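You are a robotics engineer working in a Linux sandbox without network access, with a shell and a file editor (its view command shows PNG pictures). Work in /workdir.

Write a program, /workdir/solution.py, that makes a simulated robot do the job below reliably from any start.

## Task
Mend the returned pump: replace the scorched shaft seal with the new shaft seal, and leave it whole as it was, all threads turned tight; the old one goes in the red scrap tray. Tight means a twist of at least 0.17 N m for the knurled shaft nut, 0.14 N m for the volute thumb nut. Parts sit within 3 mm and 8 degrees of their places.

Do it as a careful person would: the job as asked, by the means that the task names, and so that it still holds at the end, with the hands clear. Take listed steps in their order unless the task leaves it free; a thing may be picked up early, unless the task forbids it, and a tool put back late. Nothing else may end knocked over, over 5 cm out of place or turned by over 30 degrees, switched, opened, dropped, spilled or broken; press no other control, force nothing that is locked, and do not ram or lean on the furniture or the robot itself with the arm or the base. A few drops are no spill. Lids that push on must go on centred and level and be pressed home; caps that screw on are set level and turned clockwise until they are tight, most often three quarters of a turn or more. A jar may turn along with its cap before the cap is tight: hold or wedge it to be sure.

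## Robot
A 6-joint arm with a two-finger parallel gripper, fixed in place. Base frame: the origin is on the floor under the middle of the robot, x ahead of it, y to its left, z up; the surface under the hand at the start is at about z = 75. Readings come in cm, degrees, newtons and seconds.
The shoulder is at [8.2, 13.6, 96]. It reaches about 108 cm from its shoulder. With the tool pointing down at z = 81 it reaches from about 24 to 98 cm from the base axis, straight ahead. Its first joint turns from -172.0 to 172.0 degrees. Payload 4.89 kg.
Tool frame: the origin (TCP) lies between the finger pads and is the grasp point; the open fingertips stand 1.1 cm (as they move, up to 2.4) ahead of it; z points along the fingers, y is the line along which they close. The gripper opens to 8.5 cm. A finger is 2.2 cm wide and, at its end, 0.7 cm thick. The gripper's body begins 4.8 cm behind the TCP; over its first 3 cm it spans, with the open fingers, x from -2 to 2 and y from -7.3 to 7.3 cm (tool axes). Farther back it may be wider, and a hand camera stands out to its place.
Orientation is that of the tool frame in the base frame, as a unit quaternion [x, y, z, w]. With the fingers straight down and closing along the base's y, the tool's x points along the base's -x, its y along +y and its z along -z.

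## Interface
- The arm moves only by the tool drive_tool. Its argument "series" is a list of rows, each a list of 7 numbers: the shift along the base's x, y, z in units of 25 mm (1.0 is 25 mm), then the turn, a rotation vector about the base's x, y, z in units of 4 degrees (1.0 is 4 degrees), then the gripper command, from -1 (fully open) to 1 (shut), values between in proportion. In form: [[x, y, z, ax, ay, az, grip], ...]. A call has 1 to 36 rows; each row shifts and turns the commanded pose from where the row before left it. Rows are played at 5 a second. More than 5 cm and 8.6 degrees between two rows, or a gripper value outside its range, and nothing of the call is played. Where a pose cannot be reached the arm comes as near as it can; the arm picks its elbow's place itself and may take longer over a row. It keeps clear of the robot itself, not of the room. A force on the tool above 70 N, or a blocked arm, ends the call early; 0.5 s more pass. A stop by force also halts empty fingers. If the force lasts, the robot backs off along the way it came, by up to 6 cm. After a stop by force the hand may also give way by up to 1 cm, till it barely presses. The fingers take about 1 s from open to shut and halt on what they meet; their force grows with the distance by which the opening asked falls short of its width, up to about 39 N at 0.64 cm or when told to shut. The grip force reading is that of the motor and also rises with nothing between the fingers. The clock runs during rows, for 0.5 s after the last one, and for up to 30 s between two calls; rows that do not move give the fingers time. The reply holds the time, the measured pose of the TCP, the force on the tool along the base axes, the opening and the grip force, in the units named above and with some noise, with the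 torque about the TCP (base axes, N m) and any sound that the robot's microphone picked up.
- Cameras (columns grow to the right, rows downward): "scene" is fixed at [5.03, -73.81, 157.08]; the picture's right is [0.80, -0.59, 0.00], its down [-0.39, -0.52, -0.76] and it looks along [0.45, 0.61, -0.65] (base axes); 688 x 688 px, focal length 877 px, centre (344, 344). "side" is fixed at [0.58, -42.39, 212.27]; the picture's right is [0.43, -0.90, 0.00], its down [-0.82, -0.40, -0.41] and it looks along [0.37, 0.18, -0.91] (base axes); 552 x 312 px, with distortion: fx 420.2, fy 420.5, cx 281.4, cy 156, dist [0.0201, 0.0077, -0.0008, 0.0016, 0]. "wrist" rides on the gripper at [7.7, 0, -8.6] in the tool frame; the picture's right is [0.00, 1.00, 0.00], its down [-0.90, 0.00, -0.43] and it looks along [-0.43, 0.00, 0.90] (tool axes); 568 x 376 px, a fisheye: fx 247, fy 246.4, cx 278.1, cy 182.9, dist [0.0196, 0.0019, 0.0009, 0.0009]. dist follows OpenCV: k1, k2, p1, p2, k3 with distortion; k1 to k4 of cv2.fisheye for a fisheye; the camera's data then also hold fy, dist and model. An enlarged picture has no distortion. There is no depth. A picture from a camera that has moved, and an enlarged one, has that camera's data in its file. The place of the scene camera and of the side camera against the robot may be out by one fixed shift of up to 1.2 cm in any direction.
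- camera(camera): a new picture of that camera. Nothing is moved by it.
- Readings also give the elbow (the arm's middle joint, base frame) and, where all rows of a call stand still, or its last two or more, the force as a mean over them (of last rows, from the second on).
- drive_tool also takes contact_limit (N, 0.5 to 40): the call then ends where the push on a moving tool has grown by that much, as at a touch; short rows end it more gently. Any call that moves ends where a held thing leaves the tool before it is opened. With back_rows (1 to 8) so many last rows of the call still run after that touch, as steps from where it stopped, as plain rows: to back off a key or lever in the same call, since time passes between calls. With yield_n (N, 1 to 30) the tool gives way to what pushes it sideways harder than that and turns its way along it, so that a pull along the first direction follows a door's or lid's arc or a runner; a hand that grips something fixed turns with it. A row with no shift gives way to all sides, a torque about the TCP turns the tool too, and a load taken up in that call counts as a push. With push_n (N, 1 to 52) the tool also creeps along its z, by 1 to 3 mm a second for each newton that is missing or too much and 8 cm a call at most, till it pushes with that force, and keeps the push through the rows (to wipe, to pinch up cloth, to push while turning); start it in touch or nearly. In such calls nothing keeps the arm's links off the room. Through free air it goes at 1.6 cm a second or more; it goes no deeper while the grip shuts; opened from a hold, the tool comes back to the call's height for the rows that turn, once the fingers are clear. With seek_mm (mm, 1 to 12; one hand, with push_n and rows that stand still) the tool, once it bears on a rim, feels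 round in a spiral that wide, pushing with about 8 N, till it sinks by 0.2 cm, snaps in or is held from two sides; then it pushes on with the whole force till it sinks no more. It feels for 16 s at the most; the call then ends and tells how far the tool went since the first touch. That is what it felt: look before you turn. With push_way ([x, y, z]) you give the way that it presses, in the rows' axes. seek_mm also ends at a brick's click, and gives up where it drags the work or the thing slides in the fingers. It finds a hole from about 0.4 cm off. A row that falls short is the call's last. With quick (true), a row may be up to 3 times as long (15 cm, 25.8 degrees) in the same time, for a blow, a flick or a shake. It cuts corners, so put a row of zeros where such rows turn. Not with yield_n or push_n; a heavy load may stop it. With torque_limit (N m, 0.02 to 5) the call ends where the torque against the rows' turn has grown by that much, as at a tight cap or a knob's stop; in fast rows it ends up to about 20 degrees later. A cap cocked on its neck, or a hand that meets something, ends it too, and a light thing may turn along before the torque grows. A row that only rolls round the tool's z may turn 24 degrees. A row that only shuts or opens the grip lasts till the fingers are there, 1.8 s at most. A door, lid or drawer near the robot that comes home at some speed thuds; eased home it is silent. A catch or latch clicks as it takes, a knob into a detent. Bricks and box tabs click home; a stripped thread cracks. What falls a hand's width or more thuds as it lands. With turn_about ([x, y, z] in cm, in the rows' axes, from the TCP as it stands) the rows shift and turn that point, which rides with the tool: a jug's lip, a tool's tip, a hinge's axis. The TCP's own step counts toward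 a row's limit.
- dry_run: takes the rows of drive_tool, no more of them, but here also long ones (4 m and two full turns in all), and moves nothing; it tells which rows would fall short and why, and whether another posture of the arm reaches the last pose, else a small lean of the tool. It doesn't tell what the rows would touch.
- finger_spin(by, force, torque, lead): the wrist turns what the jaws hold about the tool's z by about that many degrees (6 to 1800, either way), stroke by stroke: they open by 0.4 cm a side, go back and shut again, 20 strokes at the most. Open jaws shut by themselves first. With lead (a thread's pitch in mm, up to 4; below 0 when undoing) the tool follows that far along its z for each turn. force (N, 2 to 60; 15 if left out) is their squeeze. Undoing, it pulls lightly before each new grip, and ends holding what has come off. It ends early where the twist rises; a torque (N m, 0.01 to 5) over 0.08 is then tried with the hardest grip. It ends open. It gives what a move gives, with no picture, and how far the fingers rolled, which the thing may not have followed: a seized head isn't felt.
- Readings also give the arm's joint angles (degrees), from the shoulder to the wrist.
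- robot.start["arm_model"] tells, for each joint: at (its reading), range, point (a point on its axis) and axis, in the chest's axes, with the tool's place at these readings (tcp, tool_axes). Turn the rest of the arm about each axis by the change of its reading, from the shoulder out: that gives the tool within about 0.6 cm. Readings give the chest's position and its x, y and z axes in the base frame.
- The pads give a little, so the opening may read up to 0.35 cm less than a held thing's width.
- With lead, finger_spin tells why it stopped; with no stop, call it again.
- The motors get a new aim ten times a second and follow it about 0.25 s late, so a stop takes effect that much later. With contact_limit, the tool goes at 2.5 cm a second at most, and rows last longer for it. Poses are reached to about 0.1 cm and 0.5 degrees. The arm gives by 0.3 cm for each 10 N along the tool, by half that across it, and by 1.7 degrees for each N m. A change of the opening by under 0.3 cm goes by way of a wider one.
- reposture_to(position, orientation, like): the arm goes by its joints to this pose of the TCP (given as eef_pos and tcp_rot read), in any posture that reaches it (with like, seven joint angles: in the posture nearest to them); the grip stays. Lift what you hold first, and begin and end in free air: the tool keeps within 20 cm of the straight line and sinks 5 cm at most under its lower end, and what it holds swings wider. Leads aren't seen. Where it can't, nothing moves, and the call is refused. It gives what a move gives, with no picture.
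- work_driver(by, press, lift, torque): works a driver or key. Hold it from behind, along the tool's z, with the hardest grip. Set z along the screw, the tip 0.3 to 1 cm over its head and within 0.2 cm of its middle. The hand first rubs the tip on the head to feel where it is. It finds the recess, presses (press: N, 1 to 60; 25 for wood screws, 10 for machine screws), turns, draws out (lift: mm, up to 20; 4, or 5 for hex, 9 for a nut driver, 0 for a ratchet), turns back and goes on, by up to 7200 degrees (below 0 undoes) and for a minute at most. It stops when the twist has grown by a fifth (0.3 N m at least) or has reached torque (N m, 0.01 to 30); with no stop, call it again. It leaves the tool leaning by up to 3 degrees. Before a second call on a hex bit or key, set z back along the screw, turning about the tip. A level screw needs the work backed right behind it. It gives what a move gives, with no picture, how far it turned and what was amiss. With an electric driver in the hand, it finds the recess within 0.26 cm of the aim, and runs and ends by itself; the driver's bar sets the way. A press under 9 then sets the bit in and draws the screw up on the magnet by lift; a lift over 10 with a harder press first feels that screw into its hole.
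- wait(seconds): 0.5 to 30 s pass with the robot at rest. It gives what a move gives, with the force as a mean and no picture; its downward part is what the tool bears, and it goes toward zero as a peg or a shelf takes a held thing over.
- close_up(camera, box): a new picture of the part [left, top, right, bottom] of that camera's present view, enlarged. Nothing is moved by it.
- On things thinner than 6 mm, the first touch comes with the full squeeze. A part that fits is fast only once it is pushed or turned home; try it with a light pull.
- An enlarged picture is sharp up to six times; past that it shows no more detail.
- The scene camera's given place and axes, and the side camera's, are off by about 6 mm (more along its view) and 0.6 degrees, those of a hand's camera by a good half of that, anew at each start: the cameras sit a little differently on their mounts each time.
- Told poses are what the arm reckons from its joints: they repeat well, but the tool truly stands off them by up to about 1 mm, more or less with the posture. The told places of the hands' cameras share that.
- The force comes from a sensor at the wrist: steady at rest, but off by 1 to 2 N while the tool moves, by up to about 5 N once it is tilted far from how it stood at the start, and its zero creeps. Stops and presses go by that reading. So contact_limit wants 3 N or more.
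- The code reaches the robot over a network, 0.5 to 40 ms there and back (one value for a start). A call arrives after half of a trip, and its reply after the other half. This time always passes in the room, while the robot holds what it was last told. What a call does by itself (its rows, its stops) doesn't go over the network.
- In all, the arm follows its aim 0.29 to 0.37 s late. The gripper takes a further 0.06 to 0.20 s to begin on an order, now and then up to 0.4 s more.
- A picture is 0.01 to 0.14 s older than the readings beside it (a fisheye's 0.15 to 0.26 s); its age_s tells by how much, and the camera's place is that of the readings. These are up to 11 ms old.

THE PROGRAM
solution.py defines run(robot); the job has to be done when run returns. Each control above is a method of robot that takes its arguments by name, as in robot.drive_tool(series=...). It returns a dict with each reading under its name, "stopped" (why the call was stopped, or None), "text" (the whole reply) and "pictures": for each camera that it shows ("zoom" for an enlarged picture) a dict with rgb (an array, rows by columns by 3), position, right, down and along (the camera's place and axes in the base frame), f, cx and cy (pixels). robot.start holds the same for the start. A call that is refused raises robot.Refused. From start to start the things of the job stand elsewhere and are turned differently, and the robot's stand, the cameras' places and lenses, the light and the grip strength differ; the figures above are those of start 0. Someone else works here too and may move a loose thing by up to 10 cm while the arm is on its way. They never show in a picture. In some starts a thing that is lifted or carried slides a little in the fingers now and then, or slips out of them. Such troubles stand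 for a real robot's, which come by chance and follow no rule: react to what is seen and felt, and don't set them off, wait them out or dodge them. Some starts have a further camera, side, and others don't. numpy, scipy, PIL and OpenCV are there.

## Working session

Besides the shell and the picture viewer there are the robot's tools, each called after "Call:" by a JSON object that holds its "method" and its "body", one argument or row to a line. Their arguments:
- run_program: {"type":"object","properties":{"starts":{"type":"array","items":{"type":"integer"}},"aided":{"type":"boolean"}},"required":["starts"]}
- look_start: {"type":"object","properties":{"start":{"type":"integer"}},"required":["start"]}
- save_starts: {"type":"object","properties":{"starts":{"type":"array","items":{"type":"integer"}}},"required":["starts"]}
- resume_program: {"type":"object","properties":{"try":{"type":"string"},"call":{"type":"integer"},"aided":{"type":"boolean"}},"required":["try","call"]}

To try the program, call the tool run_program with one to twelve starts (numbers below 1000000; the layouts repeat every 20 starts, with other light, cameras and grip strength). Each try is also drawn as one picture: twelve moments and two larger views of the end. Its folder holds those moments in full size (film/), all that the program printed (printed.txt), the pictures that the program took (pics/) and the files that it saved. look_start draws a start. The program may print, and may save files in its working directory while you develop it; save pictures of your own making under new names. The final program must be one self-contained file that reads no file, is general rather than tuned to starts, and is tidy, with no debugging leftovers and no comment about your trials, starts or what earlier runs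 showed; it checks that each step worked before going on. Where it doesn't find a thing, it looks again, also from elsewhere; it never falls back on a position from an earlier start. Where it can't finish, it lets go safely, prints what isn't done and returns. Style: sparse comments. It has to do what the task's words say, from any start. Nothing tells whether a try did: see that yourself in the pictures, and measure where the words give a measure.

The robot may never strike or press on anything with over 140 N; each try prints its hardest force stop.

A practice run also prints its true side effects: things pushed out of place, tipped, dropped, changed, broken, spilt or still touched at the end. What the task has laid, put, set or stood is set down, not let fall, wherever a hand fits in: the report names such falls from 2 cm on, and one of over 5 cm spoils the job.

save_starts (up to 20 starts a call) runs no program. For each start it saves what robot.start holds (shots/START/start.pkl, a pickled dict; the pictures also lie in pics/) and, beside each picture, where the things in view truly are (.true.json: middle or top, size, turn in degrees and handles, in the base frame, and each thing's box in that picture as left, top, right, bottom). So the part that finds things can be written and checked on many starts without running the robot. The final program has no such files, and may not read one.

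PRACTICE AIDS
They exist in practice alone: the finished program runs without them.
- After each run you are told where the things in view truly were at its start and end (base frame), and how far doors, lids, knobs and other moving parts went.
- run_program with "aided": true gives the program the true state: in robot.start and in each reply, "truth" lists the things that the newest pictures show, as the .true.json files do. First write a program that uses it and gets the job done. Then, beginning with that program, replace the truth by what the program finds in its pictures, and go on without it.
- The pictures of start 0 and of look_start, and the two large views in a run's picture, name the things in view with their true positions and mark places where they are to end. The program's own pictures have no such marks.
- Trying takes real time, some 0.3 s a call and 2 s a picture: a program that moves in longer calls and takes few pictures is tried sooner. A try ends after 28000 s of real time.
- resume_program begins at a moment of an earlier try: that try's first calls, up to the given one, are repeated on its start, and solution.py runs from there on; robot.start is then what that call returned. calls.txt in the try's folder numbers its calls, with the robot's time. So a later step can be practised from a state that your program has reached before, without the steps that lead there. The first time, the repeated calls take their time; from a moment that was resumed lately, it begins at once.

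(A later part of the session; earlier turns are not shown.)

```bash
cd /workdir; python3 - <<'E'
import json,numpy as np
for i in range(20):
    T={}
    for c in ['scene','wrist','side']:
        for t in json.load(open(f'shots/{i}/pics/000_{c}.true.json'))['things']:
            T[(t['name'],tuple(t.get('centre',t.get('top'))))]=t
    T=list(T.values())
    n=[np.array(t['centre'][:2]) for t in T if 'thumb' in t['name']]; O=(n[0]+n[1])/2
    y=np.radians([t for t in T if t['name']=='pump volute'][0]['yaw']+90); ev=np.array([np.cos(y),np.sin(y)]); eu=np.array([-ev[1],ev[0]])
    f=lambda p:(round((np.array(p[:2])-O)@ev,1),round((np.array(p[:2])-O)@eu,1))
    import pickle; s=pickle.load(open(f'shots/{i}/start.pkl','rb'))
    print(i,'seal',*f([t for t in T if 'new' in t['name']][0]['centre']),'tray',*f([t for t in T if 'tray' in t['name'] and 'top' in t][0]['top']),'base',*f([6,0]),'hand',*f(s['eef_pos']),s['eef_pos'][2],s['joint angles'])
E
cat > aided.py <<'E'
import pickle
import numpy as np, cv2
from scipy.spatial.transform import Rotation as Rot
np.set_printoptions(precision=2,suppress=True,linewidth=200)
UP=np.array([0,0,1.])
def down(yaw):
    c,s=np.cos(np.radians(yaw)),np.sin(np.radians(yaw))
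    return np.array([[c,s,0],[s,-c,0],[0,0,-1.]])
def wrap(a): return (a+180)%360-180
def gcmd(w): return float(np.clip(1-2*w/8.5,-1,1))
def proj(c,P):
    d=P-c['position']; x,y,z=d@c['right'],d@c['down'],d@c['along']
    r=np.hypot(x,y)+1e-9; th=np.arctan2(r,z); k=c['dist']
    td=th*(1+k[0]*th**2+k[1]*th**4+k[2]*th**6+k[3]*th**8)
    return c['f']*td*x/r+c['cx'],c['fy']*td*y/r+c['cy']
class Lost(Exception): pass
class A:
    def __init__(s,robot):
        s.r=robot; s.g=-1; s.take(robot.start); s.n=0; s.T={}
        s.c0=robot.start['pictures']['wrist']
        s.mt=s.R.T@(s.c0['position']-s.p); s.mR=s.R.T@np.array([s.c0[k] for k in('right','down','along')]).T
    def take(s,r,tag=None):
        if 'eef_pos' in r:
            s.last=r; s.p=np.array(r['eef_pos'],float); s.R=Rot.from_quat(r['tcp_rot']).as_matrix()
        extra=[l[:100] for l in r['text'].split('\n') if not l.startswith(('time_s','eef_pos','tcp_rot','wrist_force','torque:','grip_','joint','elbow','chest','mean f','stops so'))]
        if tag or extra:
            print(f"{tag}: t={r.get('time_s')} p={r.get('eef_pos')} yaw={s.yaw:.1f} F={r.get('wrist_force')} Tz={r['torque'][2]} w={r.get('grip_width')} gf={r.get('grip_force')} {extra}")
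        return r
    @property
    def yaw(s): return np.degrees(np.arctan2(s.R[1,0],s.R[0,0]))
    @property
    def q7(s): return s.last['joint angles'][6]
    def q1(s,p):
        d=p[:2]-[6,0]; return np.degrees(np.arctan2(d[1],d[0])-np.arcsin(13.3/np.linalg.norm(d)))
    def drive(s,rows,tag=None,**kw):
        rows=[[float(x) for x in r] for r in rows]; s.g=rows[-1][6]
        for i in range(0,len(rows),36):
            r=s.take(s.r.drive_tool(series=rows[i:i+36],**kw),tag)
            if r['stopped']:
                if 'left the tool' in r['stopped']: raise Lost()
                break
        return r
    def still(s,g=None,n=1): return [[0]*6+[s.g if g is None else g]]*n
    def roll(s,deg,g,step=23.9):
        n=max(1,int(np.ceil(abs(deg)/step))); return [[0,0,0,0,0,deg/n/4,g]]*n
    def go(s,*ps,yaw=None,g=None,step=4.0,tag=None,rest=0,**kw):
        if g is not None: s.g=g
        yaw=s.yaw if yaw is None else yaw
        ps=[s.p]+[np.array(p,float) for p in ps]
        q1=s.q1(ps[-1]); turn=(q1-s.q1(s.p))-(wrap(q1-yaw+180)-s.q7); turn+=wrap(yaw-s.yaw-turn)
        lev=Rot.from_matrix(down(s.yaw)@s.R.T).as_rotvec(degrees=True)
        rows=[]
        L=[np.linalg.norm(b-a) for a,b in zip(ps,ps[1:])]; big=int(np.argmax([np.linalg.norm((b-a)[:2]) for a,b in zip(ps,ps[1:])]))
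        for i,(a,b) in enumerate(zip(ps,ps[1:])):
            t=turn if i==big else 0
            n=max(1,int(np.ceil(max(L[i]/step,abs(t)/8))))
            if abs(t)>8*n-8 and abs(t)>60:
                keep=np.sign(t)*8*max(1,int(np.ceil(L[i]/step))); rows+=s.roll(t-keep,s.g); t=keep; n=max(1,int(np.ceil(L[i]/step)))
            rows+=[[*((b-a)/n/2.5),0,0,t/n/4,s.g] for _ in range(n)]
        rows=[[0,0,0,*(lev/4),s.g]]*int(np.linalg.norm(lev)>0.3)+rows
        return s.drive(rows+s.still(n=rest),tag,**kw)
    def settle(s,p,yaw=None):
        p=np.array(p,float)
        for i in range(3):
            if np.linalg.norm((s.p-p)[:2])<0.06: break
            s.go(s.p+0.7*(p-s.p),yaw=yaw)
    def look(s,P,half,tag):
        R=s.R@s.mR; c=dict(s.c0,position=s.p+s.R@s.mt,right=R[:,0],down=R[:,1],along=R[:,2])
        if P is None: r=s.r.camera(camera='wrist'); pic=r['pictures']['wrist']
        else:
            u,v=proj(c,np.array(P,float)); v=np.clip(v,half,376-half)
            r=s.r.close_up(camera='wrist',box=[int(u-half),int(v-half),int(u+half),int(v+half)]); pic=r['pictures']['zoom']
        s.truth=r.get('truth',[])
        pickle.dump(dict(pic=pic,truth=s.truth,p=s.p,R=s.R,w=s.last['grip_width'],tag=tag,P=P),open(f'v{s.n:03d}_{tag}.pkl','wb')); s.n+=1
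    def true(s,name,near):
        c=[t for t in s.truth if name in t['name'] and 'centre' in t]
        if not c: return None
        return min(c,key=lambda t:np.linalg.norm(np.array(t['centre'][:2])-near[:2]))
# name, width, height, tcp over top, opening
PART=dict(thumb=('thumb',2.2,1.7,1.2,3.3),shaft=('knurled',2.4,1.7,1.2,3.5),imp=('impeller',1.9,1.8,1.8,3.0),old=('scorched',2.6,1.8,.85,3.8),new=('new shaft',2.6,1.8,.85,3.8),vol=('pump volute',4.4,6.2,.5,5.8))
def axis(t):
    c=np.array(t['centre'])
    if t['name']=='pump volute':
        y=np.radians(t['yaw']+90); c=c+1.12*np.array([np.cos(y),np.sin(y),0])
    c[2]=t['foot_top_z'][1]; return c
def run(robot):
    a=A(robot)
    try: job(a,robot)
    except Lost:
        print('LOST',a.last['text'])
        for i in range(2):
            robot.wait(seconds=1.5); a.look(None,0,'lost'); print([(t['name'],t['centre'],t['tilt']) for t in a.truth if 'centre' in t])
def job(a,robot):
    T=robot.start['truth']
    n=[np.array(t['centre']) for t in T if 'thumb' in t['name']]; O=(n[0]+n[1])/2; O[2]=0
    y=[t for t in T if t['name']=='pump volute'][0]['yaw']+90; ev=np.array([np.cos(np.radians(y)),np.sin(np.radians(y)),0]); eu=np.cross(UP,ev)
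    W=lambda v,u,z:O+v*ev+u*eu+z*UP
    Y=y+180; HI=104
    a.go([*O[:2],a.p[2]],W(0,0,115),yaw=Y,g=gcmd(8.5),rest=1)
    a.look(None,0,'over'); a.look(W(0,0,96),130,'overz')
    seal=np.array([t for t in T+a.truth if 'new' in t['name']][0]['centre'])
    for k,dy in enumerate((90,0,-90,-180) if wrap(a.q1(O)-Y+180)<0 else (-90,0,90,180)):
        if abs(wrap(a.q1(O)-Y-dy+180))>168: dy*=0.9
        a.go(W(0,0,106),yaw=Y+dy,rest=1); a.look(W(0,0,96.7),105,'cal')
    a.go(W(0,0,101.5),yaw=Y,g=1,rest=2); a.go(W(0,0,99),step=0.1,contact_limit=3,tag='touch'); a.go(W(0,0,HI))
    a.go(W(-2,22,HI+4),yaw=Y,g=-1,rest=1); a.look(None,0,'bench')
    spots=[W(v,u,75) for v,u in [(-10,16),(-3,17),(4,17),(-10,23),(-3,24),(4,24),(-10,30),(-3,31),(4,31)]]
    spots=[p for p in spots if np.linalg.norm((p-seal)[:2])>7.5]
    where=dict(vol=W(-4,40,75),t1=spots[0],t2=spots[1],shaft=spots[2],imp=spots[4],new=seal)
    def inhand(kind,tag):
        a.look(a.p-UP*PART[kind][3],dict(vol=125,imp=80).get(kind,48),tag+'_'+kind)
        t=a.true(PART[kind][0],a.p); d=a.R.T@(axis(t)-a.p)
        print('   inhand',kind,tag,d,'tilt',t['tilt'],'yaw',t['yaw']); return axis(t)-a.p,t
    def take_off(kind,top,pitch=0):
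        nm,w,h,over,op=PART[kind]; o=gcmd(op)
        a.go([*a.p[:2],HI],[*top[:2],HI],top+UP*5.5,yaw=Y,g=o,rest=1)
        a.look(top,dict(vol=125,imp=80).get(kind,48),'seat_'+kind)
        a.go(top+UP*(over+0.6),step=1.5); a.settle(top+UP*(over+.6))
        a.go(top+UP*over,step=0.3,contact_limit=5,tag='down '+kind)
        if pitch:
            for k in range(10):
                z=top+UP*(over+min(k,6)*pitch*330/360)
                pre=a.still(o)+[[*((z-a.p)/2.5),0,0,0,o]] if k else []
                a.drive(pre+a.roll(a.q7-165,o)+a.still(o)+a.still(1)+a.roll(330,1))
                if k>=5:
                    r=a.go(a.p+UP*0.6,step=0.2,contact_limit=5,tag=f'pull{k}')
                    if not r['stopped']: break
            a.go(a.p+UP*1.6,step=1)
            a.go([*top[:2],HI-1],yaw=Y,rest=1)
        else:
            a.drive(a.still(1)+a.still(1),'grip '+kind)
            a.go([*top[:2],dict(vol=104,imp=100.5,old=99.5)[kind]],step=0.5,contact_limit=15,tag='lift',rest=1)
        inhand(kind,'off')
    def put_down(kind,p,yaw=Y):
        nm,w,h,over,op=PART[kind]
        hi=HI+(3 if kind=='vol' else -2)
        a.go([*a.p[:2],hi],[*p[:2],hi],p+UP*(h+over+1.5),yaw=yaw,rest=1)
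        inhand(kind,'low')
        a.go(p+UP*(h+over-0.6),step=0.25,contact_limit=4,tag='setdown '+kind)
        a.drive(a.still(gcmd(op))); a.go(p+UP*(h+6),rest=1)
        a.look(p+UP*h,dict(vol=125,imp=80).get(kind,60),'parked_'+kind)
    def pick(kind,p):
        nm,w,h,over,op=PART[kind]; o=gcmd(op)
        p=np.array([*p[:2],75+h]); yaw=Y
        a.go([*a.p[:2],HI],[*p[:2],HI],yaw=Y,g=o,rest=1); a.look(None,0,'far_'+kind)
        for i in range(3):
            t=a.true(nm,p); q=axis(t)
            if np.linalg.norm((q-p)[:2])>0.5: print('   MOVED',kind,q-p,'hand',a.p-p,t)
            elif i: break
            p=q
            if kind=='vol': yaw=t['yaw']+270
            d=p-O
            if np.linalg.norm(d[:2])<14.5: yaw=np.degrees(np.arctan2(d[1],d[0]))+(90 if d@eu>0 else -90)
            a.go([*p[:2],a.p[2]],p+UP*5.5,yaw=yaw,rest=1); a.look(p,dict(vol=125,imp=80).get(kind,60),'bench_'+kind)
        a.go(q+UP*(over+0.6),step=1.5); a.settle(q+UP*(over+.6)); a.go(q+UP*over,step=0.3,contact_limit=5)
        a.drive(a.still(1)+a.still(1),'pick '+kind)
    def fit(kind,top,clear,pitch=0):
        nm,w,h,over,op=PART[kind]; o=gcmd(op)
        hi=HI+(3 if kind=='vol' else -2)
        a.go([*a.p[:2],hi],[*top[:2],hi],top+UP*(over+clear),yaw=Y,rest=1)
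        d,t=inhand(kind,'fit')
        a.settle(top+UP*(over+clear))
        r=a.go(top+UP*(over-0.4),step=0.3,contact_limit=5,tag='fit '+kind)
        inhand(kind,'on')
        if pitch:
            g=gcmd(w-0.2)
            for k in range(10):
                z=top+UP*(over+max(5.5-k,0)*pitch)
                pre=a.still(o)+[[*((z-a.p)/2.5),0,0,0,o]] if k else []
                a.drive(pre+a.roll(a.q7+165,o if k else 1)+a.still(o if k else 1)+a.still(g))
                r=a.drive(a.roll(-330,g),torque_limit=0.07)
                if r['stopped']: break
            z=top+UP*over
            a.drive(a.still(o)+[[*((z-a.p)/2.5),0,0,0,o]]+a.roll(a.q7+60,o)+a.still(o)+a.still(1)+a.still(1),f'regrip after {k}')
            a.drive(a.roll(-70,1,2.5),'final',torque_limit=0.22)
        a.drive(a.still(o)); a.go(top+UP*5.5,yaw=Y,rest=1); a.look(top,dict(vol=125,imp=80).get(kind,48),'done_'+kind)
        print('   done',a.true(nm,top),'want',top)
    N1,N2=W(0,5.4,96.7),W(0,-5.4,96.7)
    take_off('thumb',N1,.1); put_down('thumb',where['t1'])
    take_off('thumb',N2,.1); put_down('thumb',where['t2'])
    take_off('vol',W(0,0,97.2)); put_down('vol',where['vol'])
    take_off('shaft',W(0,0,96.3),.125); put_down('shaft',where['shaft'])
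    take_off('imp',W(0,0,94.6)); put_down('imp',where['imp'])
    take_off('old',W(0,0,92.8))
    tray=np.array([t for t in T if 'tray' in t['name'] and 'top' in t][0]['top'])
    a.go([*a.p[:2],HI-2],[*tray[:2],HI-2],rest=1); a.look(None,0,'tray')
    tray=np.array([t for t in a.truth+T if 'tray' in t['name'] and 'top' in t][0]['top'])
    put_down('old',tray)
    pick('new',where['new']); fit('new',W(0,0,92.8),5.6)
    pick('imp',where['imp']); fit('imp',W(0,0,94.6),3.8)
    pick('shaft',where['shaft']); fit('shaft',W(0,0,96.3),2.2,.125)
    pick('vol',where['vol']); fit('vol',W(0,0,97.2),6.3)
    pick('thumb',where['t1']); fit('thumb',N1,2.3,.1)
    pick('thumb',where['t2']); fit('thumb',N2,2.3,.1)
    a.go([*a.p[:2],112]); a.look(W(0,0,96),105,'end')
E
cp aided.py solution.py
```

```text
0 seal 0.2 17.9 tray 8.0 -21.0 base -41.0 23.0 hand 0.1 30.0 119.48 [-9.1, -12.5, 0.0, 93.4, 80.9, 90.0, -9.0]
1 seal 4.7 13.5 tray 7.9 -21.0 base -57.8 32.2 hand -14.9 22.6 122.23 [-75.3, -8.7, 0.0, 86.3, 77.6, 90.0, -75.3]
2 seal 6.5 16.5 tray 8.0 -21.0 base -57.7 27.3 hand -23.3 -4.4 120.28 [-104.2, -5.3, 0.0, 86.2, 81.0, 90.0, -104.2]
3 seal -2.7 11.3 tray 8.0 -21.0 base -47.8 27.3 hand -5.0 4.1 123.29 [-89.4, -1.9, 0.0, 78.5, 76.7, 90.0, -89.4]
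4 seal -3.6 18.6 tray 8.0 -21.0 base -52.8 32.2 hand -9.4 10.6 120.5 [-87.5, -2.9, 0.0, 83.7, 80.9, 90.0, -87.5]
5 seal -2.3 12.1 tray 8.0 -21.0 base -47.8 27.3 hand -18.8 -47.1 112.69 [-123.4, 47.7, 0.0, 24.0, 71.7, 90.0, -123.3]
6 seal 0.0 18.5 tray 8.0 -21.0 base -47.8 27.3 hand -8.0 5.1 124.52 [-91.2, -5.9, 0.0, 80.5, 74.7, 90.0, -91.3]
7 seal 1.4 19.1 tray 8.0 -21.0 base -57.7 32.3 hand -7.2 40.0 117.97 [-51.6, 0.4, 0.0, 84.2, 84.6, 90.0, -51.6]
8 seal -14.8 5.3 tray 8.0 -21.0 base -52.8 27.3 hand -1.3 12.4 117.8 [-75.6, 3.8, 0.0, 80.9, 84.7, 90.1, -75.6]
9 seal 6.8 16.5 tray 8.0 -21.0 base -52.8 37.2 hand -14.2 17.3 124.74 [-90.3, -8.7, 0.0, 82.5, 73.9, 90.0, -90.3]
10 seal 1.3 15.5 tray 8.0 -21.0 base -52.8 27.3 hand -10.0 16.7 120.06 [-76.6, -9.1, 0.0, 89.9, 80.8, 90.0, -76.6]
11 seal 4.0 15.1 tray 8.0 -21.0 base -52.8 27.3 hand -19.7 -18.7 121.85 [-112.9, 9.1, 0.0, 69.0, 78.1, 90.0, -112.9]
12 seal 15.3 -5.5 tray 8.0 -21.0 base -62.8 32.3 hand -12.3 40.3 121.03 [-51.2, 0.9, 0.0, 79.1, 80.0, 90.0, -51.1]
13 seal -11.6 5.3 tray 8.0 -20.9 base -57.8 17.3 hand -16.5 26.6 125.06 [-50.6, -9.9, 0.0, 83.0, 73.0, 90.1, -50.7]
14 seal 10.4 10.1 tray 8.0 -21.0 base -47.8 17.2 hand 2.2 -1.2 117.2 [-79.8, 3.4, 0.0, 82.3, 85.7, 90.0, -79.8]
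15 seal 6.7 14.5 tray 8.0 -21.0 base -47.8 32.3 hand -5.5 4.6 119.32 [-93.4, -0.2, 0.0, 82.9, 82.8, 90.4, -93.6]
16 seal 0.2 24.3 tray 8.0 -21.0 base -52.8 27.3 hand -14.2 -41.6 112.62 [-115.6, 45.4, 0.0, 28.4, 73.6, 89.9, -115.6]
17 seal 10.4 9.9 tray 8.0 -21.0 base -47.8 27.3 hand -17.0 -18.2 118.35 [-115.0, 5.8, 0.0, 77.9, 83.7, 90.0, -115.1]
18 seal 0.8 11.6 tray 8.0 -20.9 base -52.8 37.3 hand -18.8 3.4 121.94 [-106.1, -3.2, 0.0, 81.8, 78.6, 90.0, -106.1]
19 seal -1.9 18.3 tray -0.1 -14.7 base -62.8 22.2 hand -19.8 32.2 125.77 [-49.7, -7.3, 0.0, 79.8, 72.6, 90.0, -49.6]
```

Call:
{"method": "run_program", "body": {
  "starts": [0,1,2,4],
  "aided": true
}}

```text
start 0: the program ran to its end; ended at 455 s after 185 calls; force stops 0; side effects: sr shaft nut is still touched; picture: runs/010_start0/film.png
truly, at the start (base frame, cm): new shaft seal middle [47.2, -5.1, 75.9], turned -42.0 degrees; pump volute middle [45.9, -23.0, 94.1], turned -90.0 degrees; knurled shaft nut middle [47.0, -23.0, 95.4], turned -90.0 degrees; volute thumb nut middle [47.0, -17.6, 95.8], turned -90.0 degrees; volute thumb nut middle [47.0, -28.4, 95.8], turned -90.0 degrees; red scrap tray top [55.0, -44.0, 75.4], turned -90.0 degrees
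truly, at the end (base frame, cm): new shaft seal middle [47.0, -23.0, 91.9], turned -41.0 degrees; open impeller middle [47.0, -23.0, 93.7], turned -87.0 degrees; pump volute middle [41.9, 17.0, 78.1], turned -91.0 degrees; knurled shaft nut middle [47.0, -23.0, 95.4], turned -67.0 degrees; volute thumb nut middle [37.0, -7.0, 75.8], turned -64.0 degrees; volute thumb nut middle [37.1, 0.0, 75.8], turned -53.0 degrees; scorched shaft seal middle [55.0, -43.9, 76.3], turned -91.0 degrees; red scrap tray top [55.0, -44.0, 75.4], turned -90.0 degrees; red scrap tray middle [55.0, -44.0, 76.7], turned -90.0 degrees; leaflet middle [71.4, -6.4, 88.3], turned -95.0 degrees
0, 92.8]} want [ 47.  -23.   92.8]
pick imp: t=360.5 p=[51.1, 8.03, 78.64] yaw=179.9 F=[0.9, -0.9, 2.0] Tz=0.0 w=1.88 gf=39.3 []
   inhand imp fit [0.03 0.04 1.92] tilt 1 yaw -87.0
fit imp: t=369.5 p=[47.0, -23.02, 96.57] yaw=179.9 F=[0.5, 0.0, 0.7] Tz=-0.02 w=1.88 gf=38.8 ['stopped in row 15: the force on the tool changed by as much as was asked; the commanded pose now lie']
   inhand imp on [-0.    0.02  1.97] tilt 0 yaw -87.0
   done {'name': 'open impeller', 'centre': [47.0, -23.0, 93.7], 'size': [5.6, 5.6, 1.8], 'yaw': -87.0, 'tilt': 0, 'foot_top_z': [92.8, 94.6]} want [ 47.  -23.   94.6]
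pick shaft: t=382.5 p=[36.88, 7.11, 77.84] yaw=-179.7 F=[0.6, 0.1, 0.4] Tz=-0.01 w=2.4 gf=39.3 []
   inhand shaft fit [-0.13  0.06  1.2 ] tilt 0 yaw -59.0
fit shaft: t=388.9 p=[46.92, -23.0, 98.21] yaw=179.9 F=[0.3, -0.3, 0.2] Tz=0.01 w=2.4 gf=38.4 ['stopped in row 9: the force on the tool changed by as much as was asked; the commanded pose now lies']
   inhand shaft on [-0.08  0.01  1.21] tilt 0 yaw -59.0
None: t=451.2 p=[47.07, -22.9, 97.52] yaw=56.9 F=[-0.1, 0.0, 0.4] Tz=-0.04 w=2.4 gf=6.4 ['stopped in row 12: the held thing left the tool; the commanded pose is now the measured one']
LOST time_s: 451.2
eef_pos: [47.07, -22.9, 97.52]
tcp_rot: [0.879, 0.476, 0.001, -0.002]
wrist_force: [-0.1, 0.0, 0.4]
torque: [-0.06, -0.04, -0.04]
grip_width: 2.4
grip_force: 6.4
joint angles: [-45.8, -0.4, 0.0, 115.7, 115.1, 89.8, 77.3]
elbow: [6.31, 0.69, 138.51]
joints allow a turn about the tool's z of: [100.0, -250.0]
chest position: [0.01, -0.0, 96.01]
chest axes: [[1.0, 0.0, 0.0], [0.0, 1.0, 0.0], [0.0, 0.0, 1.0]]
stopped in row 12: the held thing left the tool; the commanded pose is now the measured one
[('new shaft seal', [47.0, -23.0, 91.9], 0), ('open impeller', [47.0, -23.0, 93.7], 0), ('pump volute', [41.9, 17.0, 78.1], 0), ('knurled shaft nut', [47.0, -23.0, 95.4], 0), ('volute thumb nut', [37.0, -7.0, 75.8], 0), ('volute thumb nut', [37.1, 0.0, 75.8], 0), ('scorched shaft seal', [55.0, -43.9, 76.3], 0), ('red scrap tray', [55.0, -44.0, 76.7], 0), ('leaflet', [71.4, -6.4, 88.3], 0)]
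[('new shaft seal', [47.0, -23.0, 91.9], 0), ('open impeller', [47.0, -23.0, 93.7], 0), ('pump volute', [41.9, 17.0, 78.1], 0), ('knurled shaft nut', [47.0, -23.0, 95.4], 0), ('volute thumb nut', [37.0, -7.0, 75.8], 0), ('volute thumb nut', [37.1, 0.0, 75.8], 0), ('scorched shaft seal', [55.0, -43.9, 76.3], 0), ('red scrap tray', [55.0, -44.0, 76.7], 0), ('leaflet', [71.4, -6.4, 88.3], 0)]

start 1: the program ran to its end; ended at 668 s after 271 calls; force stops 0; side effects: none; picture: runs/010_start1/film.png
truly, at the start (base frame, cm): new shaft seal middle [36.9, -57.4, 75.9], turned -169.0 degrees; pump volute middle [23.2, -62.8, 94.1], turned -135.0 degrees; volute thumb nut middle [27.9, -59.8, 95.8], turned -135.0 degrees; volute thumb nut middle [20.2, -67.5, 95.8], turned -135.0 degrees; red scrap tray top [14.8, -84.1, 75.4], turned -135.0 degrees
truly, at the end (base frame, cm): new shaft seal middle [24.0, -63.6, 91.9], turned -147.0 degrees; pump volute middle [23.3, -62.8, 94.1], turned -135.0 degrees; volute thumb nut middle [27.9, -59.8, 95.8], turned 155.0 degrees; volute thumb nut middle [20.2, -67.5, 95.9], turned -136.0 degrees; scorched shaft seal middle [14.8, -84.0, 76.3], turned -135.0 degrees; red scrap tray top [14.8, -84.1, 75.4], turned -135.0 degrees; red scrap tray middle [14.8, -84.1, 76.7], turned -135.0 degrees
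p_z': [91.0, 97.2]} want [ 24.05 -63.65  97.2 ]
   MOVED thumb [ 6.4 -0.6  0. ] hand [-0.07  0.03  5.52] {'name': 'volute thumb nut', 'centre': [34.7, -46.0, 75.9], 'size': [2.2, 2.2, 1.7], 'yaw': -112.0, 'tilt': 0, 'foot_top_z': [75.0, 76.7]}
   MOVED thumb [ 1.8 -0.1  0. ] hand [ 0.04 -0.06  5.51] {'name': 'volute thumb nut', 'centre': [36.5, -46.1, 75.8], 'size': [2.2, 2.2, 1.7], 'yaw': -110.0, 'tilt': 0, 'foot_top_z': [75.0, 76.7]}
pick thumb: t=483.1 p=[36.53, -46.1, 77.91] yaw=135.0 F=[-0.5, 0.3, 0.3] Tz=0.01 w=2.21 gf=41.6 []
   inhand thumb fit [-0.    0.05  1.18] tilt 0 yaw -111.0
fit thumb: t=488.8 p=[27.84, -59.83, 98.51] yaw=135.0 F=[-0.2, 0.2, 0.8] Tz=0.01 w=2.21 gf=41.7 ['stopped in row 8: the force on the tool changed by as much as was asked; the commanded pose now lies']
   inhand thumb on [-0.02  0.06  1.21] tilt 0 yaw -111.0
None: t=554.6 p=[27.88, -59.83, 97.93] yaw=-22.1 F=[-1.6, 0.1, 0.8] Tz=-0.01 w=2.21 gf=6.1 ['stopped in row 14: the torque grew by the amount asked; the commanded pose is now the measured one']
regrip after 6: t=559.1 p=[27.93, -59.88, 97.94] yaw=159.3 F=[-0.7, -2.7, 0.3] Tz=0.01 w=2.21 gf=41.8 []
final: t=566.5 p=[27.86, -59.9, 97.93] yaw=107.2 F=[-1.1, -0.3, 0.3] Tz=-0.09 w=2.11 gf=41.8 ['stopped in row 23: the torque grew by the amount asked; the commanded pose is now the measured one']
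   done {'name': 'volute thumb nut', 'centre': [27.9, -59.8, 95.8], 'size': [2.2, 2.2, 1.7], 'yaw': 155.0, 'tilt': 0, 'foot_top_z': [95.0, 96.7]} want [ 27.87 -59.83  96.7 ]
pick thumb: t=578.6 p=[34.0, -49.49, 77.85] yaw=135.0 F=[0.2, 0.1, 0.3] Tz=0.0 w=2.21 gf=41.8 []
   inhand thumb fit [-0.06  0.02  1.17] tilt 0 yaw -105.0
fit thumb: t=585.3 p=[20.19, -67.45, 98.45] yaw=135.0 F=[0.1, -0.5, 0.4] Tz=0.01 w=2.21 gf=41.7 ['stopped in row 8: the force on the tool changed by as much as was asked; the commanded pose now lies']
   inhand thumb on [-0.04 -0.03  1.15] tilt 0 yaw -105.0
None: t=652.2 p=[20.22, -67.46, 97.91] yaw=-148.4 F=[0.6, 1.0, 0.4] Tz=-0.03 w=2.18 gf=7.1 ['stopped in row 3: the torque grew by the amount asked; the commanded pose is now the measured one']
regrip after 6: t=655.9 p=[20.22, -67.46, 97.92] yaw=150.9 F=[0.0, -0.3, 0.4] Tz=0.0 w=2.18 gf=41.8 []
final: t=663.4 p=[20.21, -67.46, 97.9] yaw=81.2 F=[0.3, 0.1, 0.0] Tz=0.06 w=2.18 gf=41.4 []
   done {'name': 'volute thumb nut', 'centre': [20.2, -67.5, 95.9], 'size': [2.2, 2.2, 1.7], 'yaw': -136.0, 'tilt': 0, 'foot_top_z': [95.1, 96.8]} want [ 20.23 -67.47  96.7 ]

start 2: the program ran to its end; ended at 649 s after 262 calls; force stops 0; side effects: none; picture: runs/010_start2/film.png
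truly, at the start (base frame, cm): new shaft seal middle [43.8, -53.0, 75.9], turned -94.0 degrees; pump volute middle [26.8, -59.3, 94.1], turned -135.0 degrees; volute thumb nut middle [31.4, -56.3, 95.8], turned -135.0 degrees; volute thumb nut middle [23.7, -63.9, 95.8], turned -135.0 degrees; red scrap tray top [18.4, -80.6, 75.4], turned -135.0 degrees
truly, at the end (base frame, cm): new shaft seal middle [27.6, -60.1, 91.9], turned -95.0 degrees; pump volute middle [26.8, -59.2, 94.1], turned -135.0 degrees; volute thumb nut middle [31.4, -56.3, 95.8], turned 144.0 degrees; volute thumb nut middle [23.7, -63.9, 96.0], turned 79.0 degrees; scorched shaft seal middle [18.3, -80.6, 76.3], turned -135.0 degrees; red scrap tray top [18.4, -80.6, 75.4], turned -135.0 degrees; red scrap tray middle [18.4, -80.6, 76.7], turned -135.0 degrees
0.04  0.57] tilt 0 yaw -134.0
fit vol: t=462.9 p=[27.61, -60.12, 97.77] yaw=135.2 F=[0.4, -0.2, 0.5] Tz=-0.02 w=4.4 gf=37.5 ['stopped in row 23: the force on the tool changed by as much as was asked; the commanded pose now lie']
   inhand vol on [0.03 0.03 0.47] tilt 0 yaw -134.0
   done {'name': 'pump volute', 'centre': [26.8, -59.3, 94.1], 'size': [12.8, 9.3, 6.2], 'yaw': -134.0, 'tilt': 0, 'foot_top_z': [91.0, 97.2]} want [ 27.55 -60.1   97.2 ]
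pick thumb: t=474.2 p=[31.82, -41.69, 78.0] yaw=135.1 F=[0.2, 0.5, 0.3] Tz=0.0 w=2.16 gf=38.8 []
   inhand thumb fit [-0.06 -0.07  1.25] tilt 0 yaw -117.0
fit thumb: t=479.3 p=[31.36, -56.28, 98.63] yaw=135.1 F=[0.9, 0.4, 0.4] Tz=-0.01 w=2.16 gf=39.2 ['stopped in row 8: the force on the tool changed by as much as was asked; the commanded pose now lies']
   inhand thumb on [-0.04  0.01  1.33] tilt 0 yaw -117.0
None: t=550.5 p=[31.36, -56.27, 97.92] yaw=-117.1 F=[0.2, 0.1, 0.0] Tz=-0.08 w=2.12 gf=8.9 ['stopped in row 2: the torque grew by the amount asked; the commanded pose is now the measured one']
regrip after 7: t=554.0 p=[31.34, -56.29, 97.93] yaw=161.6 F=[0.2, -1.5, 0.0] Tz=-0.01 w=2.2 gf=38.3 []
final: t=560.2 p=[31.35, -56.3, 97.93] yaw=130.1 F=[0.3, 0.1, -0.1] Tz=-0.14 w=2.12 gf=39.1 ['stopped in row 15: the torque grew by the amount asked; the commanded pose is now the measured one']
   done {'name': 'volute thumb nut', 'centre': [31.4, -56.3, 95.8], 'size': [2.2, 2.2, 1.7], 'yaw': 144.0, 'tilt': 0, 'foot_top_z': [95.0, 96.7]} want [ 31.37 -56.28  96.7 ]
pick thumb: t=571.2 p=[37.4, -45.99, 77.89] yaw=134.9 F=[0.4, 0.4, 0.5] Tz=0.0 w=2.2 gf=38.5 []
   inhand thumb fit [0.06 0.04 1.2 ] tilt 1 yaw -107.0
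fit thumb: t=577.4 p=[23.76, -63.94, 98.58] yaw=135.0 F=[0.4, -0.5, -1.0] Tz=0.0 w=2.2 gf=38.8 ['stopped in row 9: the force on the tool changed by as much as was asked; the commanded pose now lies']
   inhand thumb on [ 0.07 -0.02  1.08] tilt 0 yaw -108.0
None: t=633.9 p=[23.69, -63.96, 97.97] yaw=-125.0 F=[0.0, -0.3, 0.6] Tz=-0.02 w=2.2 gf=10.5 ['stopped in row 3: the torque grew by the amount asked; the commanded pose is now the measured one']
regrip after 5: t=637.7 p=[23.74, -63.95, 97.9] yaw=153.8 F=[0.5, 0.0, 0.1] Tz=0.0 w=2.2 gf=39.0 []
final: t=643.9 p=[23.72, -63.95, 97.88] yaw=84.0 F=[0.1, -0.3, -0.1] Tz=0.04 w=2.2 gf=38.8 []
   done {'name': 'volute thumb nut', 'centre': [23.7, -63.9, 96.0], 'size': [2.2, 2.2, 1.7], 'yaw': 79.0, 'tilt': 0, 'foot_top_z': [95.1, 96.8]} want [ 23.73 -63.92  96.7 ]

start 4: the program ran to its end; ended at 666 s after 268 calls; force stops 0; side effects: none; picture: runs/010_start4/film.png
truly, at the start (base frame, cm): new shaft seal middle [31.1, -44.4, 75.9], turned 1.0 degrees; pump volute middle [19.7, -59.3, 94.1], turned -135.0 degrees; knurled shaft nut middle [20.5, -60.1, 95.4], turned -135.0 degrees; volute thumb nut middle [24.3, -56.3, 95.8], turned -135.0 degrees; volute thumb nut middle [16.7, -63.9, 95.8], turned -135.0 degrees; red scrap tray top [11.3, -80.6, 75.4], turned -135.0 degrees
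truly, at the end (base frame, cm): new shaft seal middle [20.5, -60.1, 91.9], turned 1.0 degrees; open impeller middle [20.5, -60.1, 93.7], turned -136.0 degrees; pump volute middle [41.0, -28.4, 79.0], turned -81.0 degrees; knurled shaft nut middle [20.5, -60.1, 95.6], turned -49.0 degrees; volute thumb nut middle [24.3, -56.3, 96.0], turned -105.0 degrees; volute thumb nut middle [16.7, -63.9, 96.0], turned -55.0 degrees; scorched shaft seal middle [11.4, -80.5, 76.3], turned -139.0 degrees; red scrap tray top [11.3, -80.6, 75.4], turned -135.0 degrees; red scrap tray middle [11.3, -80.6, 76.7], turned -135.0 degrees; leaflet middle [51.2, -58.1, 88.3], turned -125.0 degrees
, 87.91] yaw=-171.2 F=[0.4, -0.5, 0.8] Tz=0.02 w=0.0 gf=24.0 []
   inhand vol fit [ 7.34 37.68 16.82] tilt 59 yaw -81.0
fit vol: t=492.6 p=[20.49, -60.11, 98.9] yaw=135.1 F=[-0.1, 0.0, 1.0] Tz=0.02 w=0.0 gf=23.1 ['stopped in row 20: the force on the tool changed by as much as was asked; the commanded pose now lie']
   inhand vol on [ 7.2  37.87 11.41] tilt 59 yaw -81.0
   done {'name': 'pump volute', 'centre': [41.0, -28.4, 79.0], 'size': [12.8, 9.3, 6.2], 'yaw': -81.0, 'tilt': 59, 'foot_top_z': [70.7, 87.4]} want [ 20.5 -60.1  97.2]
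pick thumb: t=505.8 p=[35.39, -50.76, 77.96] yaw=135.0 F=[-0.3, -0.4, 1.3] Tz=0.02 w=2.15 gf=43.7 []
   inhand thumb fit [-0.07  0.1   1.3 ] tilt 0 yaw -114.0
fit thumb: t=511.2 p=[24.24, -56.28, 98.58] yaw=135.0 F=[0.2, -0.2, 1.1] Tz=0.01 w=2.15 gf=43.6 ['stopped in row 8: the force on the tool changed by as much as was asked; the commanded pose now lies']
   inhand thumb on [-0.06  0.03  1.28] tilt 0 yaw -114.0
None: t=558.6 p=[24.36, -56.27, 98.13] yaw=-140.4 F=[-0.5, -0.2, 0.6] Tz=-0.01 w=2.12 gf=4.4 ['stopped in row 3: the torque grew by the amount asked; the commanded pose is now the measured one']
regrip after 4: t=562.1 p=[24.3, -56.35, 97.9] yaw=155.3 F=[-0.9, -2.7, 0.0] Tz=0.03 w=2.15 gf=44.0 []
final: t=568.4 p=[24.26, -56.37, 97.88] yaw=85.4 F=[-0.5, -5.0, 0.5] Tz=0.04 w=2.15 gf=44.1 []
   done {'name': 'volute thumb nut', 'centre': [24.3, -56.3, 96.0], 'size': [2.2, 2.2, 1.7], 'yaw': -105.0, 'tilt': 0, 'foot_top_z': [95.2, 96.9]} want [ 24.32 -56.28  96.7 ]
pick thumb: t=583.6 p=[29.71, -36.75, 77.93] yaw=135.0 F=[0.0, -0.4, 0.0] Tz=0.02 w=2.2 gf=44.2 []
   inhand thumb fit [0.06 0.14 1.28] tilt 0 yaw -103.0
fit thumb: t=589.9 p=[16.68, -64.0, 98.56] yaw=135.0 F=[0.5, -0.7, 1.5] Tz=0.02 w=2.2 gf=43.4 ['stopped in row 8: the force on the tool changed by as much as was asked; the commanded pose now lies']
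   inhand thumb on [0.05 0.09 1.26] tilt 0 yaw -103.0
None: t=651.2 p=[16.93, -63.82, 97.93] yaw=-152.6 F=[0.2, -1.9, 0.9] Tz=0.02 w=2.12 gf=4.6 ['stopped in row 4: the torque grew by the amount asked; the commanded pose is now the measured one']
regrip after 5: t=654.7 p=[16.62, -63.95, 97.96] yaw=150.3 F=[-0.7, -1.5, 0.2] Tz=-0.01 w=2.12 gf=43.6 []
final: t=661.0 p=[16.63, -63.95, 97.95] yaw=80.3 F=[-0.1, -0.1, 0.6] Tz=0.04 w=2.12 gf=44.5 []
   done {'name': 'volute thumb nut', 'centre': [16.7, -63.9, 96.0], 'size': [2.2, 2.2, 1.7], 'yaw': -55.0, 'tilt': 0, 'foot_top_z': [95.1, 96.8]} want [ 16.68 -63.92  96.7 ]
```

```bash
cd /workdir; ls runs; ls runs/010_start0 | head -5
```

```text
002_start0
003_start0
004_start0
005_start0
006_start0
007_start0
008_start0
009_start0
010_start0
010_start1
010_start2
010_start4
calls.txt
film
film.png
pics
printed.txt
```

```bash
cd /workdir; for s in 0 1 2 4; do echo == $s; grep -E 'inhand|MOVED' runs/010_start$s/printed.txt | sed 's/   inhand //; s/ yaw.*//' | cut -c1-90| tr '\n' ';' | sed 's/  */ /g'; echo; done; grep -B8 -A4 'pick vol' runs/010_start4/printed.txt | cut -c1-250; grep -h -E '^pull' runs/010_start*/printed.txt | awk '{print $1, ($0 ~ /stopped/)}' | sort | uniq -c; ls runs/010_start4 | wc -l;  ls runs/010_start4 | head -8; du -sh runs; df -h . | tail -1
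```

```text
== 0
thumb off [0. 0.07 1.21] tilt 0;thumb low [0.01 0.04 1.24] tilt 1;thumb off [-0.01 -0. 1.28] tilt 0;thumb low [ 0.05 -0.01 1.23] tilt 1;vol off [0.07 0.05 0.44] tilt 0;vol low [0.06 0.02 0.42] tilt 0;shaft off [ 0.01 -0.04 1.32] tilt 0;shaft low [-0.04 0.06 1.3 ] tilt 0;imp off [-0.06 0.02 1.78] tilt 0;imp low [-0.09 0.06 1.84] tilt 0;old off [-0.01 0.04 0.82] tilt 0;old low [-0.02 0.06 0.91] tilt 0;new fit [-0.05 0.06 0.75] tilt 1;new on [ 0.04 -0.01 0.8 ] tilt 1;imp fit [0.03 0.04 1.92] tilt 1;imp on [-0. 0.02 1.97] tilt 0;shaft fit [-0.13 0.06 1.2 ] tilt 0;shaft on [-0.08 0.01 1.21] tilt 0;
== 1
thumb off [-0.04 0.04 1.12] tilt 0;thumb low [-0.05 0.04 1.2 ] tilt 0;thumb off [-0.03 -0.02 1.28] tilt 0;thumb low [-0.05 -0.03 1.27] tilt 0;vol off [0.04 0. 0.48] tilt 0;vol low [ 0.03 -0.02 0.5 ] tilt 0;shaft off [0.04 0. 1.24] tilt 0;shaft low [0. 0.04 1.28] tilt 1;imp off [0.05 0. 1.79] tilt 0;imp low [-0.01 -0.01 1.88] tilt 0;old off [ 0.06 -0.01 0.84] tilt 0;old low [0.04 0.06 0.83] tilt 0;new fit [-0.12 0.01 0.78] tilt 0;new on [-0.05 -0.04 0.74] tilt 0;imp fit [-0.11 -0.03 1.76] tilt 0;imp on [-0.05 0.04 1.78] tilt 0;shaft fit [0.01 0.04 1.2 ] tilt 1;shaft on [ 0.1 -0.01 1.32] tilt 0;vol fit [-0.09 -0.01 0.52] tilt 0;vol on [-0.05 0.03 0.53] tilt 0; MOVED thumb [ 6.4 -0.6 0. ] hand [-0.07 0.03 5.52] {'name': 'volute thumb nut', 'cen; MOVED thumb [ 1.8 -0.1 0. ] hand [ 0.04 -0.06 5.51] {'name': 'volute thumb nut', 'cen;thumb fit [-0. 0.05 1.18] tilt 0;thumb on [-0.02 0.06 1.21] tilt 0;thumb fit [-0.06 0.02 1.17] tilt 0;thumb on [-0.04 -0.03 1.15] tilt 0;
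== 2
thumb off [-0.07 0. 1.18] tilt 0;thumb low [0.05 0.02 1.19] tilt 0;thumb off [0.02 0.04 1.26] tilt 0;thumb low [ 0.04 -0.02 1.23] tilt 0;vol off [-0.03 0.02 0.51] tilt 0;vol low [0.1 0.03 0.52] tilt 0;shaft off [0.07 0.03 1.2 ] tilt 0;shaft low [ 0.06 -0.03 1.24] tilt 1;imp off [ 0.12 -0.01 1.8 ] tilt 0;imp low [0.06 0.08 1.79] tilt 0;old off [-0.06 0.03 0.82] tilt 0;old low [-0.01 0.05 0.81] tilt 0;new fit [0.02 0.02 0.89] tilt 0;new on [0.01 0.03 0.92] tilt 0;imp fit [-0.07 0.02 1.83] tilt 0;imp on [0. 0.04 1.84] tilt 0;shaft fit [-0.02 -0.02 1.28] tilt 0;shaft on [-0.02 0.05 1.29] tilt 0;vol fit [ 0.09 -0.04 0.57] tilt 0;vol on [0.03 0.03 0.47] tilt 0;thumb fit [-0.06 -0.07 1.25] tilt 0;thumb on [-0.04 0.01 1.33] tilt 0;thumb fit [0.06 0.04 1.2 ] tilt 1;thumb on [ 0.07 -0.02 1.08] tilt 0;
== 4
thumb off [0.02 0.13 1.21] tilt 0;thumb low [0.03 0.09 1.32] tilt 0;thumb off [0.11 0.05 1.24] tilt 1;thumb low [0.07 0.08 1.17] tilt 0;vol off [-0.07 0.08 0.51] tilt 0;vol low [-0.01 0.02 0.41] tilt 0;shaft off [0.01 0.09 1.18] tilt 1;shaft low [0.05 0.05 1.12] tilt 0;imp off [0. 0.01 1.82] tilt 0;imp low [0.05 0.06 1.86] tilt 1;old off [-0.02 0.01 0.77] tilt 0;old low [0.02 0.09 0.82] tilt 0;new fit [0.01 0.06 0.86] tilt 0;new on [0.03 0.09 0.84] tilt 0;imp fit [0. 0.08 1.88] tilt 0;imp on [-0.03 0.02 1.85] tilt 0;shaft fit [-0.03 0.03 1.25] tilt 0;shaft on [-0.04 0.04 1.33] tilt 0; MOVED vol [-3.85 0.76 6.2 ] hand [-0.06 0.03 22.75] {'name': 'pump volute', 'centre';vol fit [ 7.34 37.68 16.82] tilt 59;vol on [ 7.2 37.87 11.41] tilt 59;thumb fit [-0.07 0.1 1.3 ] tilt 0;thumb on [-0.06 0.03 1.28] tilt 0;thumb fit [0.06 0.14 1.28] tilt 0;thumb on [0.05 0.09 1.26] tilt 0;
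   inhand shaft fit [-0.03  0.03  1.25] tilt 0 yaw 180.0
fit shaft: t=402.9 p=[20.45, -60.1, 98.33] yaw=134.9 F=[-0.3, -0.4, 0.6] Tz=0.01 w=2.33 gf=44.1 ['stopped in row 7: the force on the tool changed by as much as was asked; the commanded pose now lies']
   inhand shaft on [-0.04  0.04  1.33] tilt 0 yaw 180.0
None: t=455.1 p=[20.6, -60.2, 97.71] yaw=-24.8 F=[-1.0, -1.0, 0.4] Tz=0.01 w=2.33 gf=4.1 ['stopped in row 13: the torque grew by the amount asked; the commanded pose is now the measured one']
regrip after 4: t=459.6 p=[20.5, -60.19, 97.55] yaw=152.1 F=[-1.1, -4.1, 0.8] Tz=-0.02 w=2.35 gf=43.8 []
final: t=465.9 p=[20.44, -60.19, 97.54] yaw=82.0 F=[-1.4, -6.6, 0.1] Tz=0.04 w=2.35 gf=44.2 []
   done {'name': 'knurled shaft nut', 'centre': [20.5, -60.1, 95.6], 'size': [2.4, 2.4, 1.7], 'yaw': -49.0, 'tilt': 0, 'foot_top_z': [94.8, 96.5]} want [ 20.5 -60.1  96.3]
   MOVED vol [-3.85  0.76  6.2 ] hand [-0.06  0.03 22.75] {'name': 'pump volute', 'centre': [41.0, -28.4, 79.0], 'size': [12.8, 9.3, 6.2], 'yaw': -81.0, 'tilt': 59, 'foot_top_z': [70.7, 87.4]}
pick vol: t=481.1 p=[42.03, -28.29, 87.91] yaw=-171.2 F=[0.4, -0.5, 0.8] Tz=0.02 w=0.0 gf=24.0 []
   inhand vol fit [ 7.34 37.68 16.82] tilt 59 yaw -81.0
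fit vol: t=492.6 p=[20.49, -60.11, 98.9] yaw=135.1 F=[-0.1, 0.0, 1.0] Tz=0.02 w=0.0 gf=23.1 ['stopped in row 20: the force on the tool changed by as much as was asked; the commanded pose now lie']
   inhand vol on [ 7.2  37.87 11.41] tilt 59 yaw -81.0
   done {'name': 'pump volute', 'centre': [41.0, -28.4, 79.0], 'size': [12.8, 9.3, 6.2], 'yaw': -81.0, 'tilt': 59, 'foot_top_z': [70.7, 87.4]} want [ 20.5 -60.1  97.2]
     12 pull5: 1
     11 pull6: 0
      1 pull6: 1
      1 pull7: 1
      1 pull8: 0
69
calls.txt
film
film.png
pics
printed.txt
solution.py
v000_over.pkl
v001_overz.pkl
401M	runs
/dev/vda        252G  1.8G   80G   3% /
```

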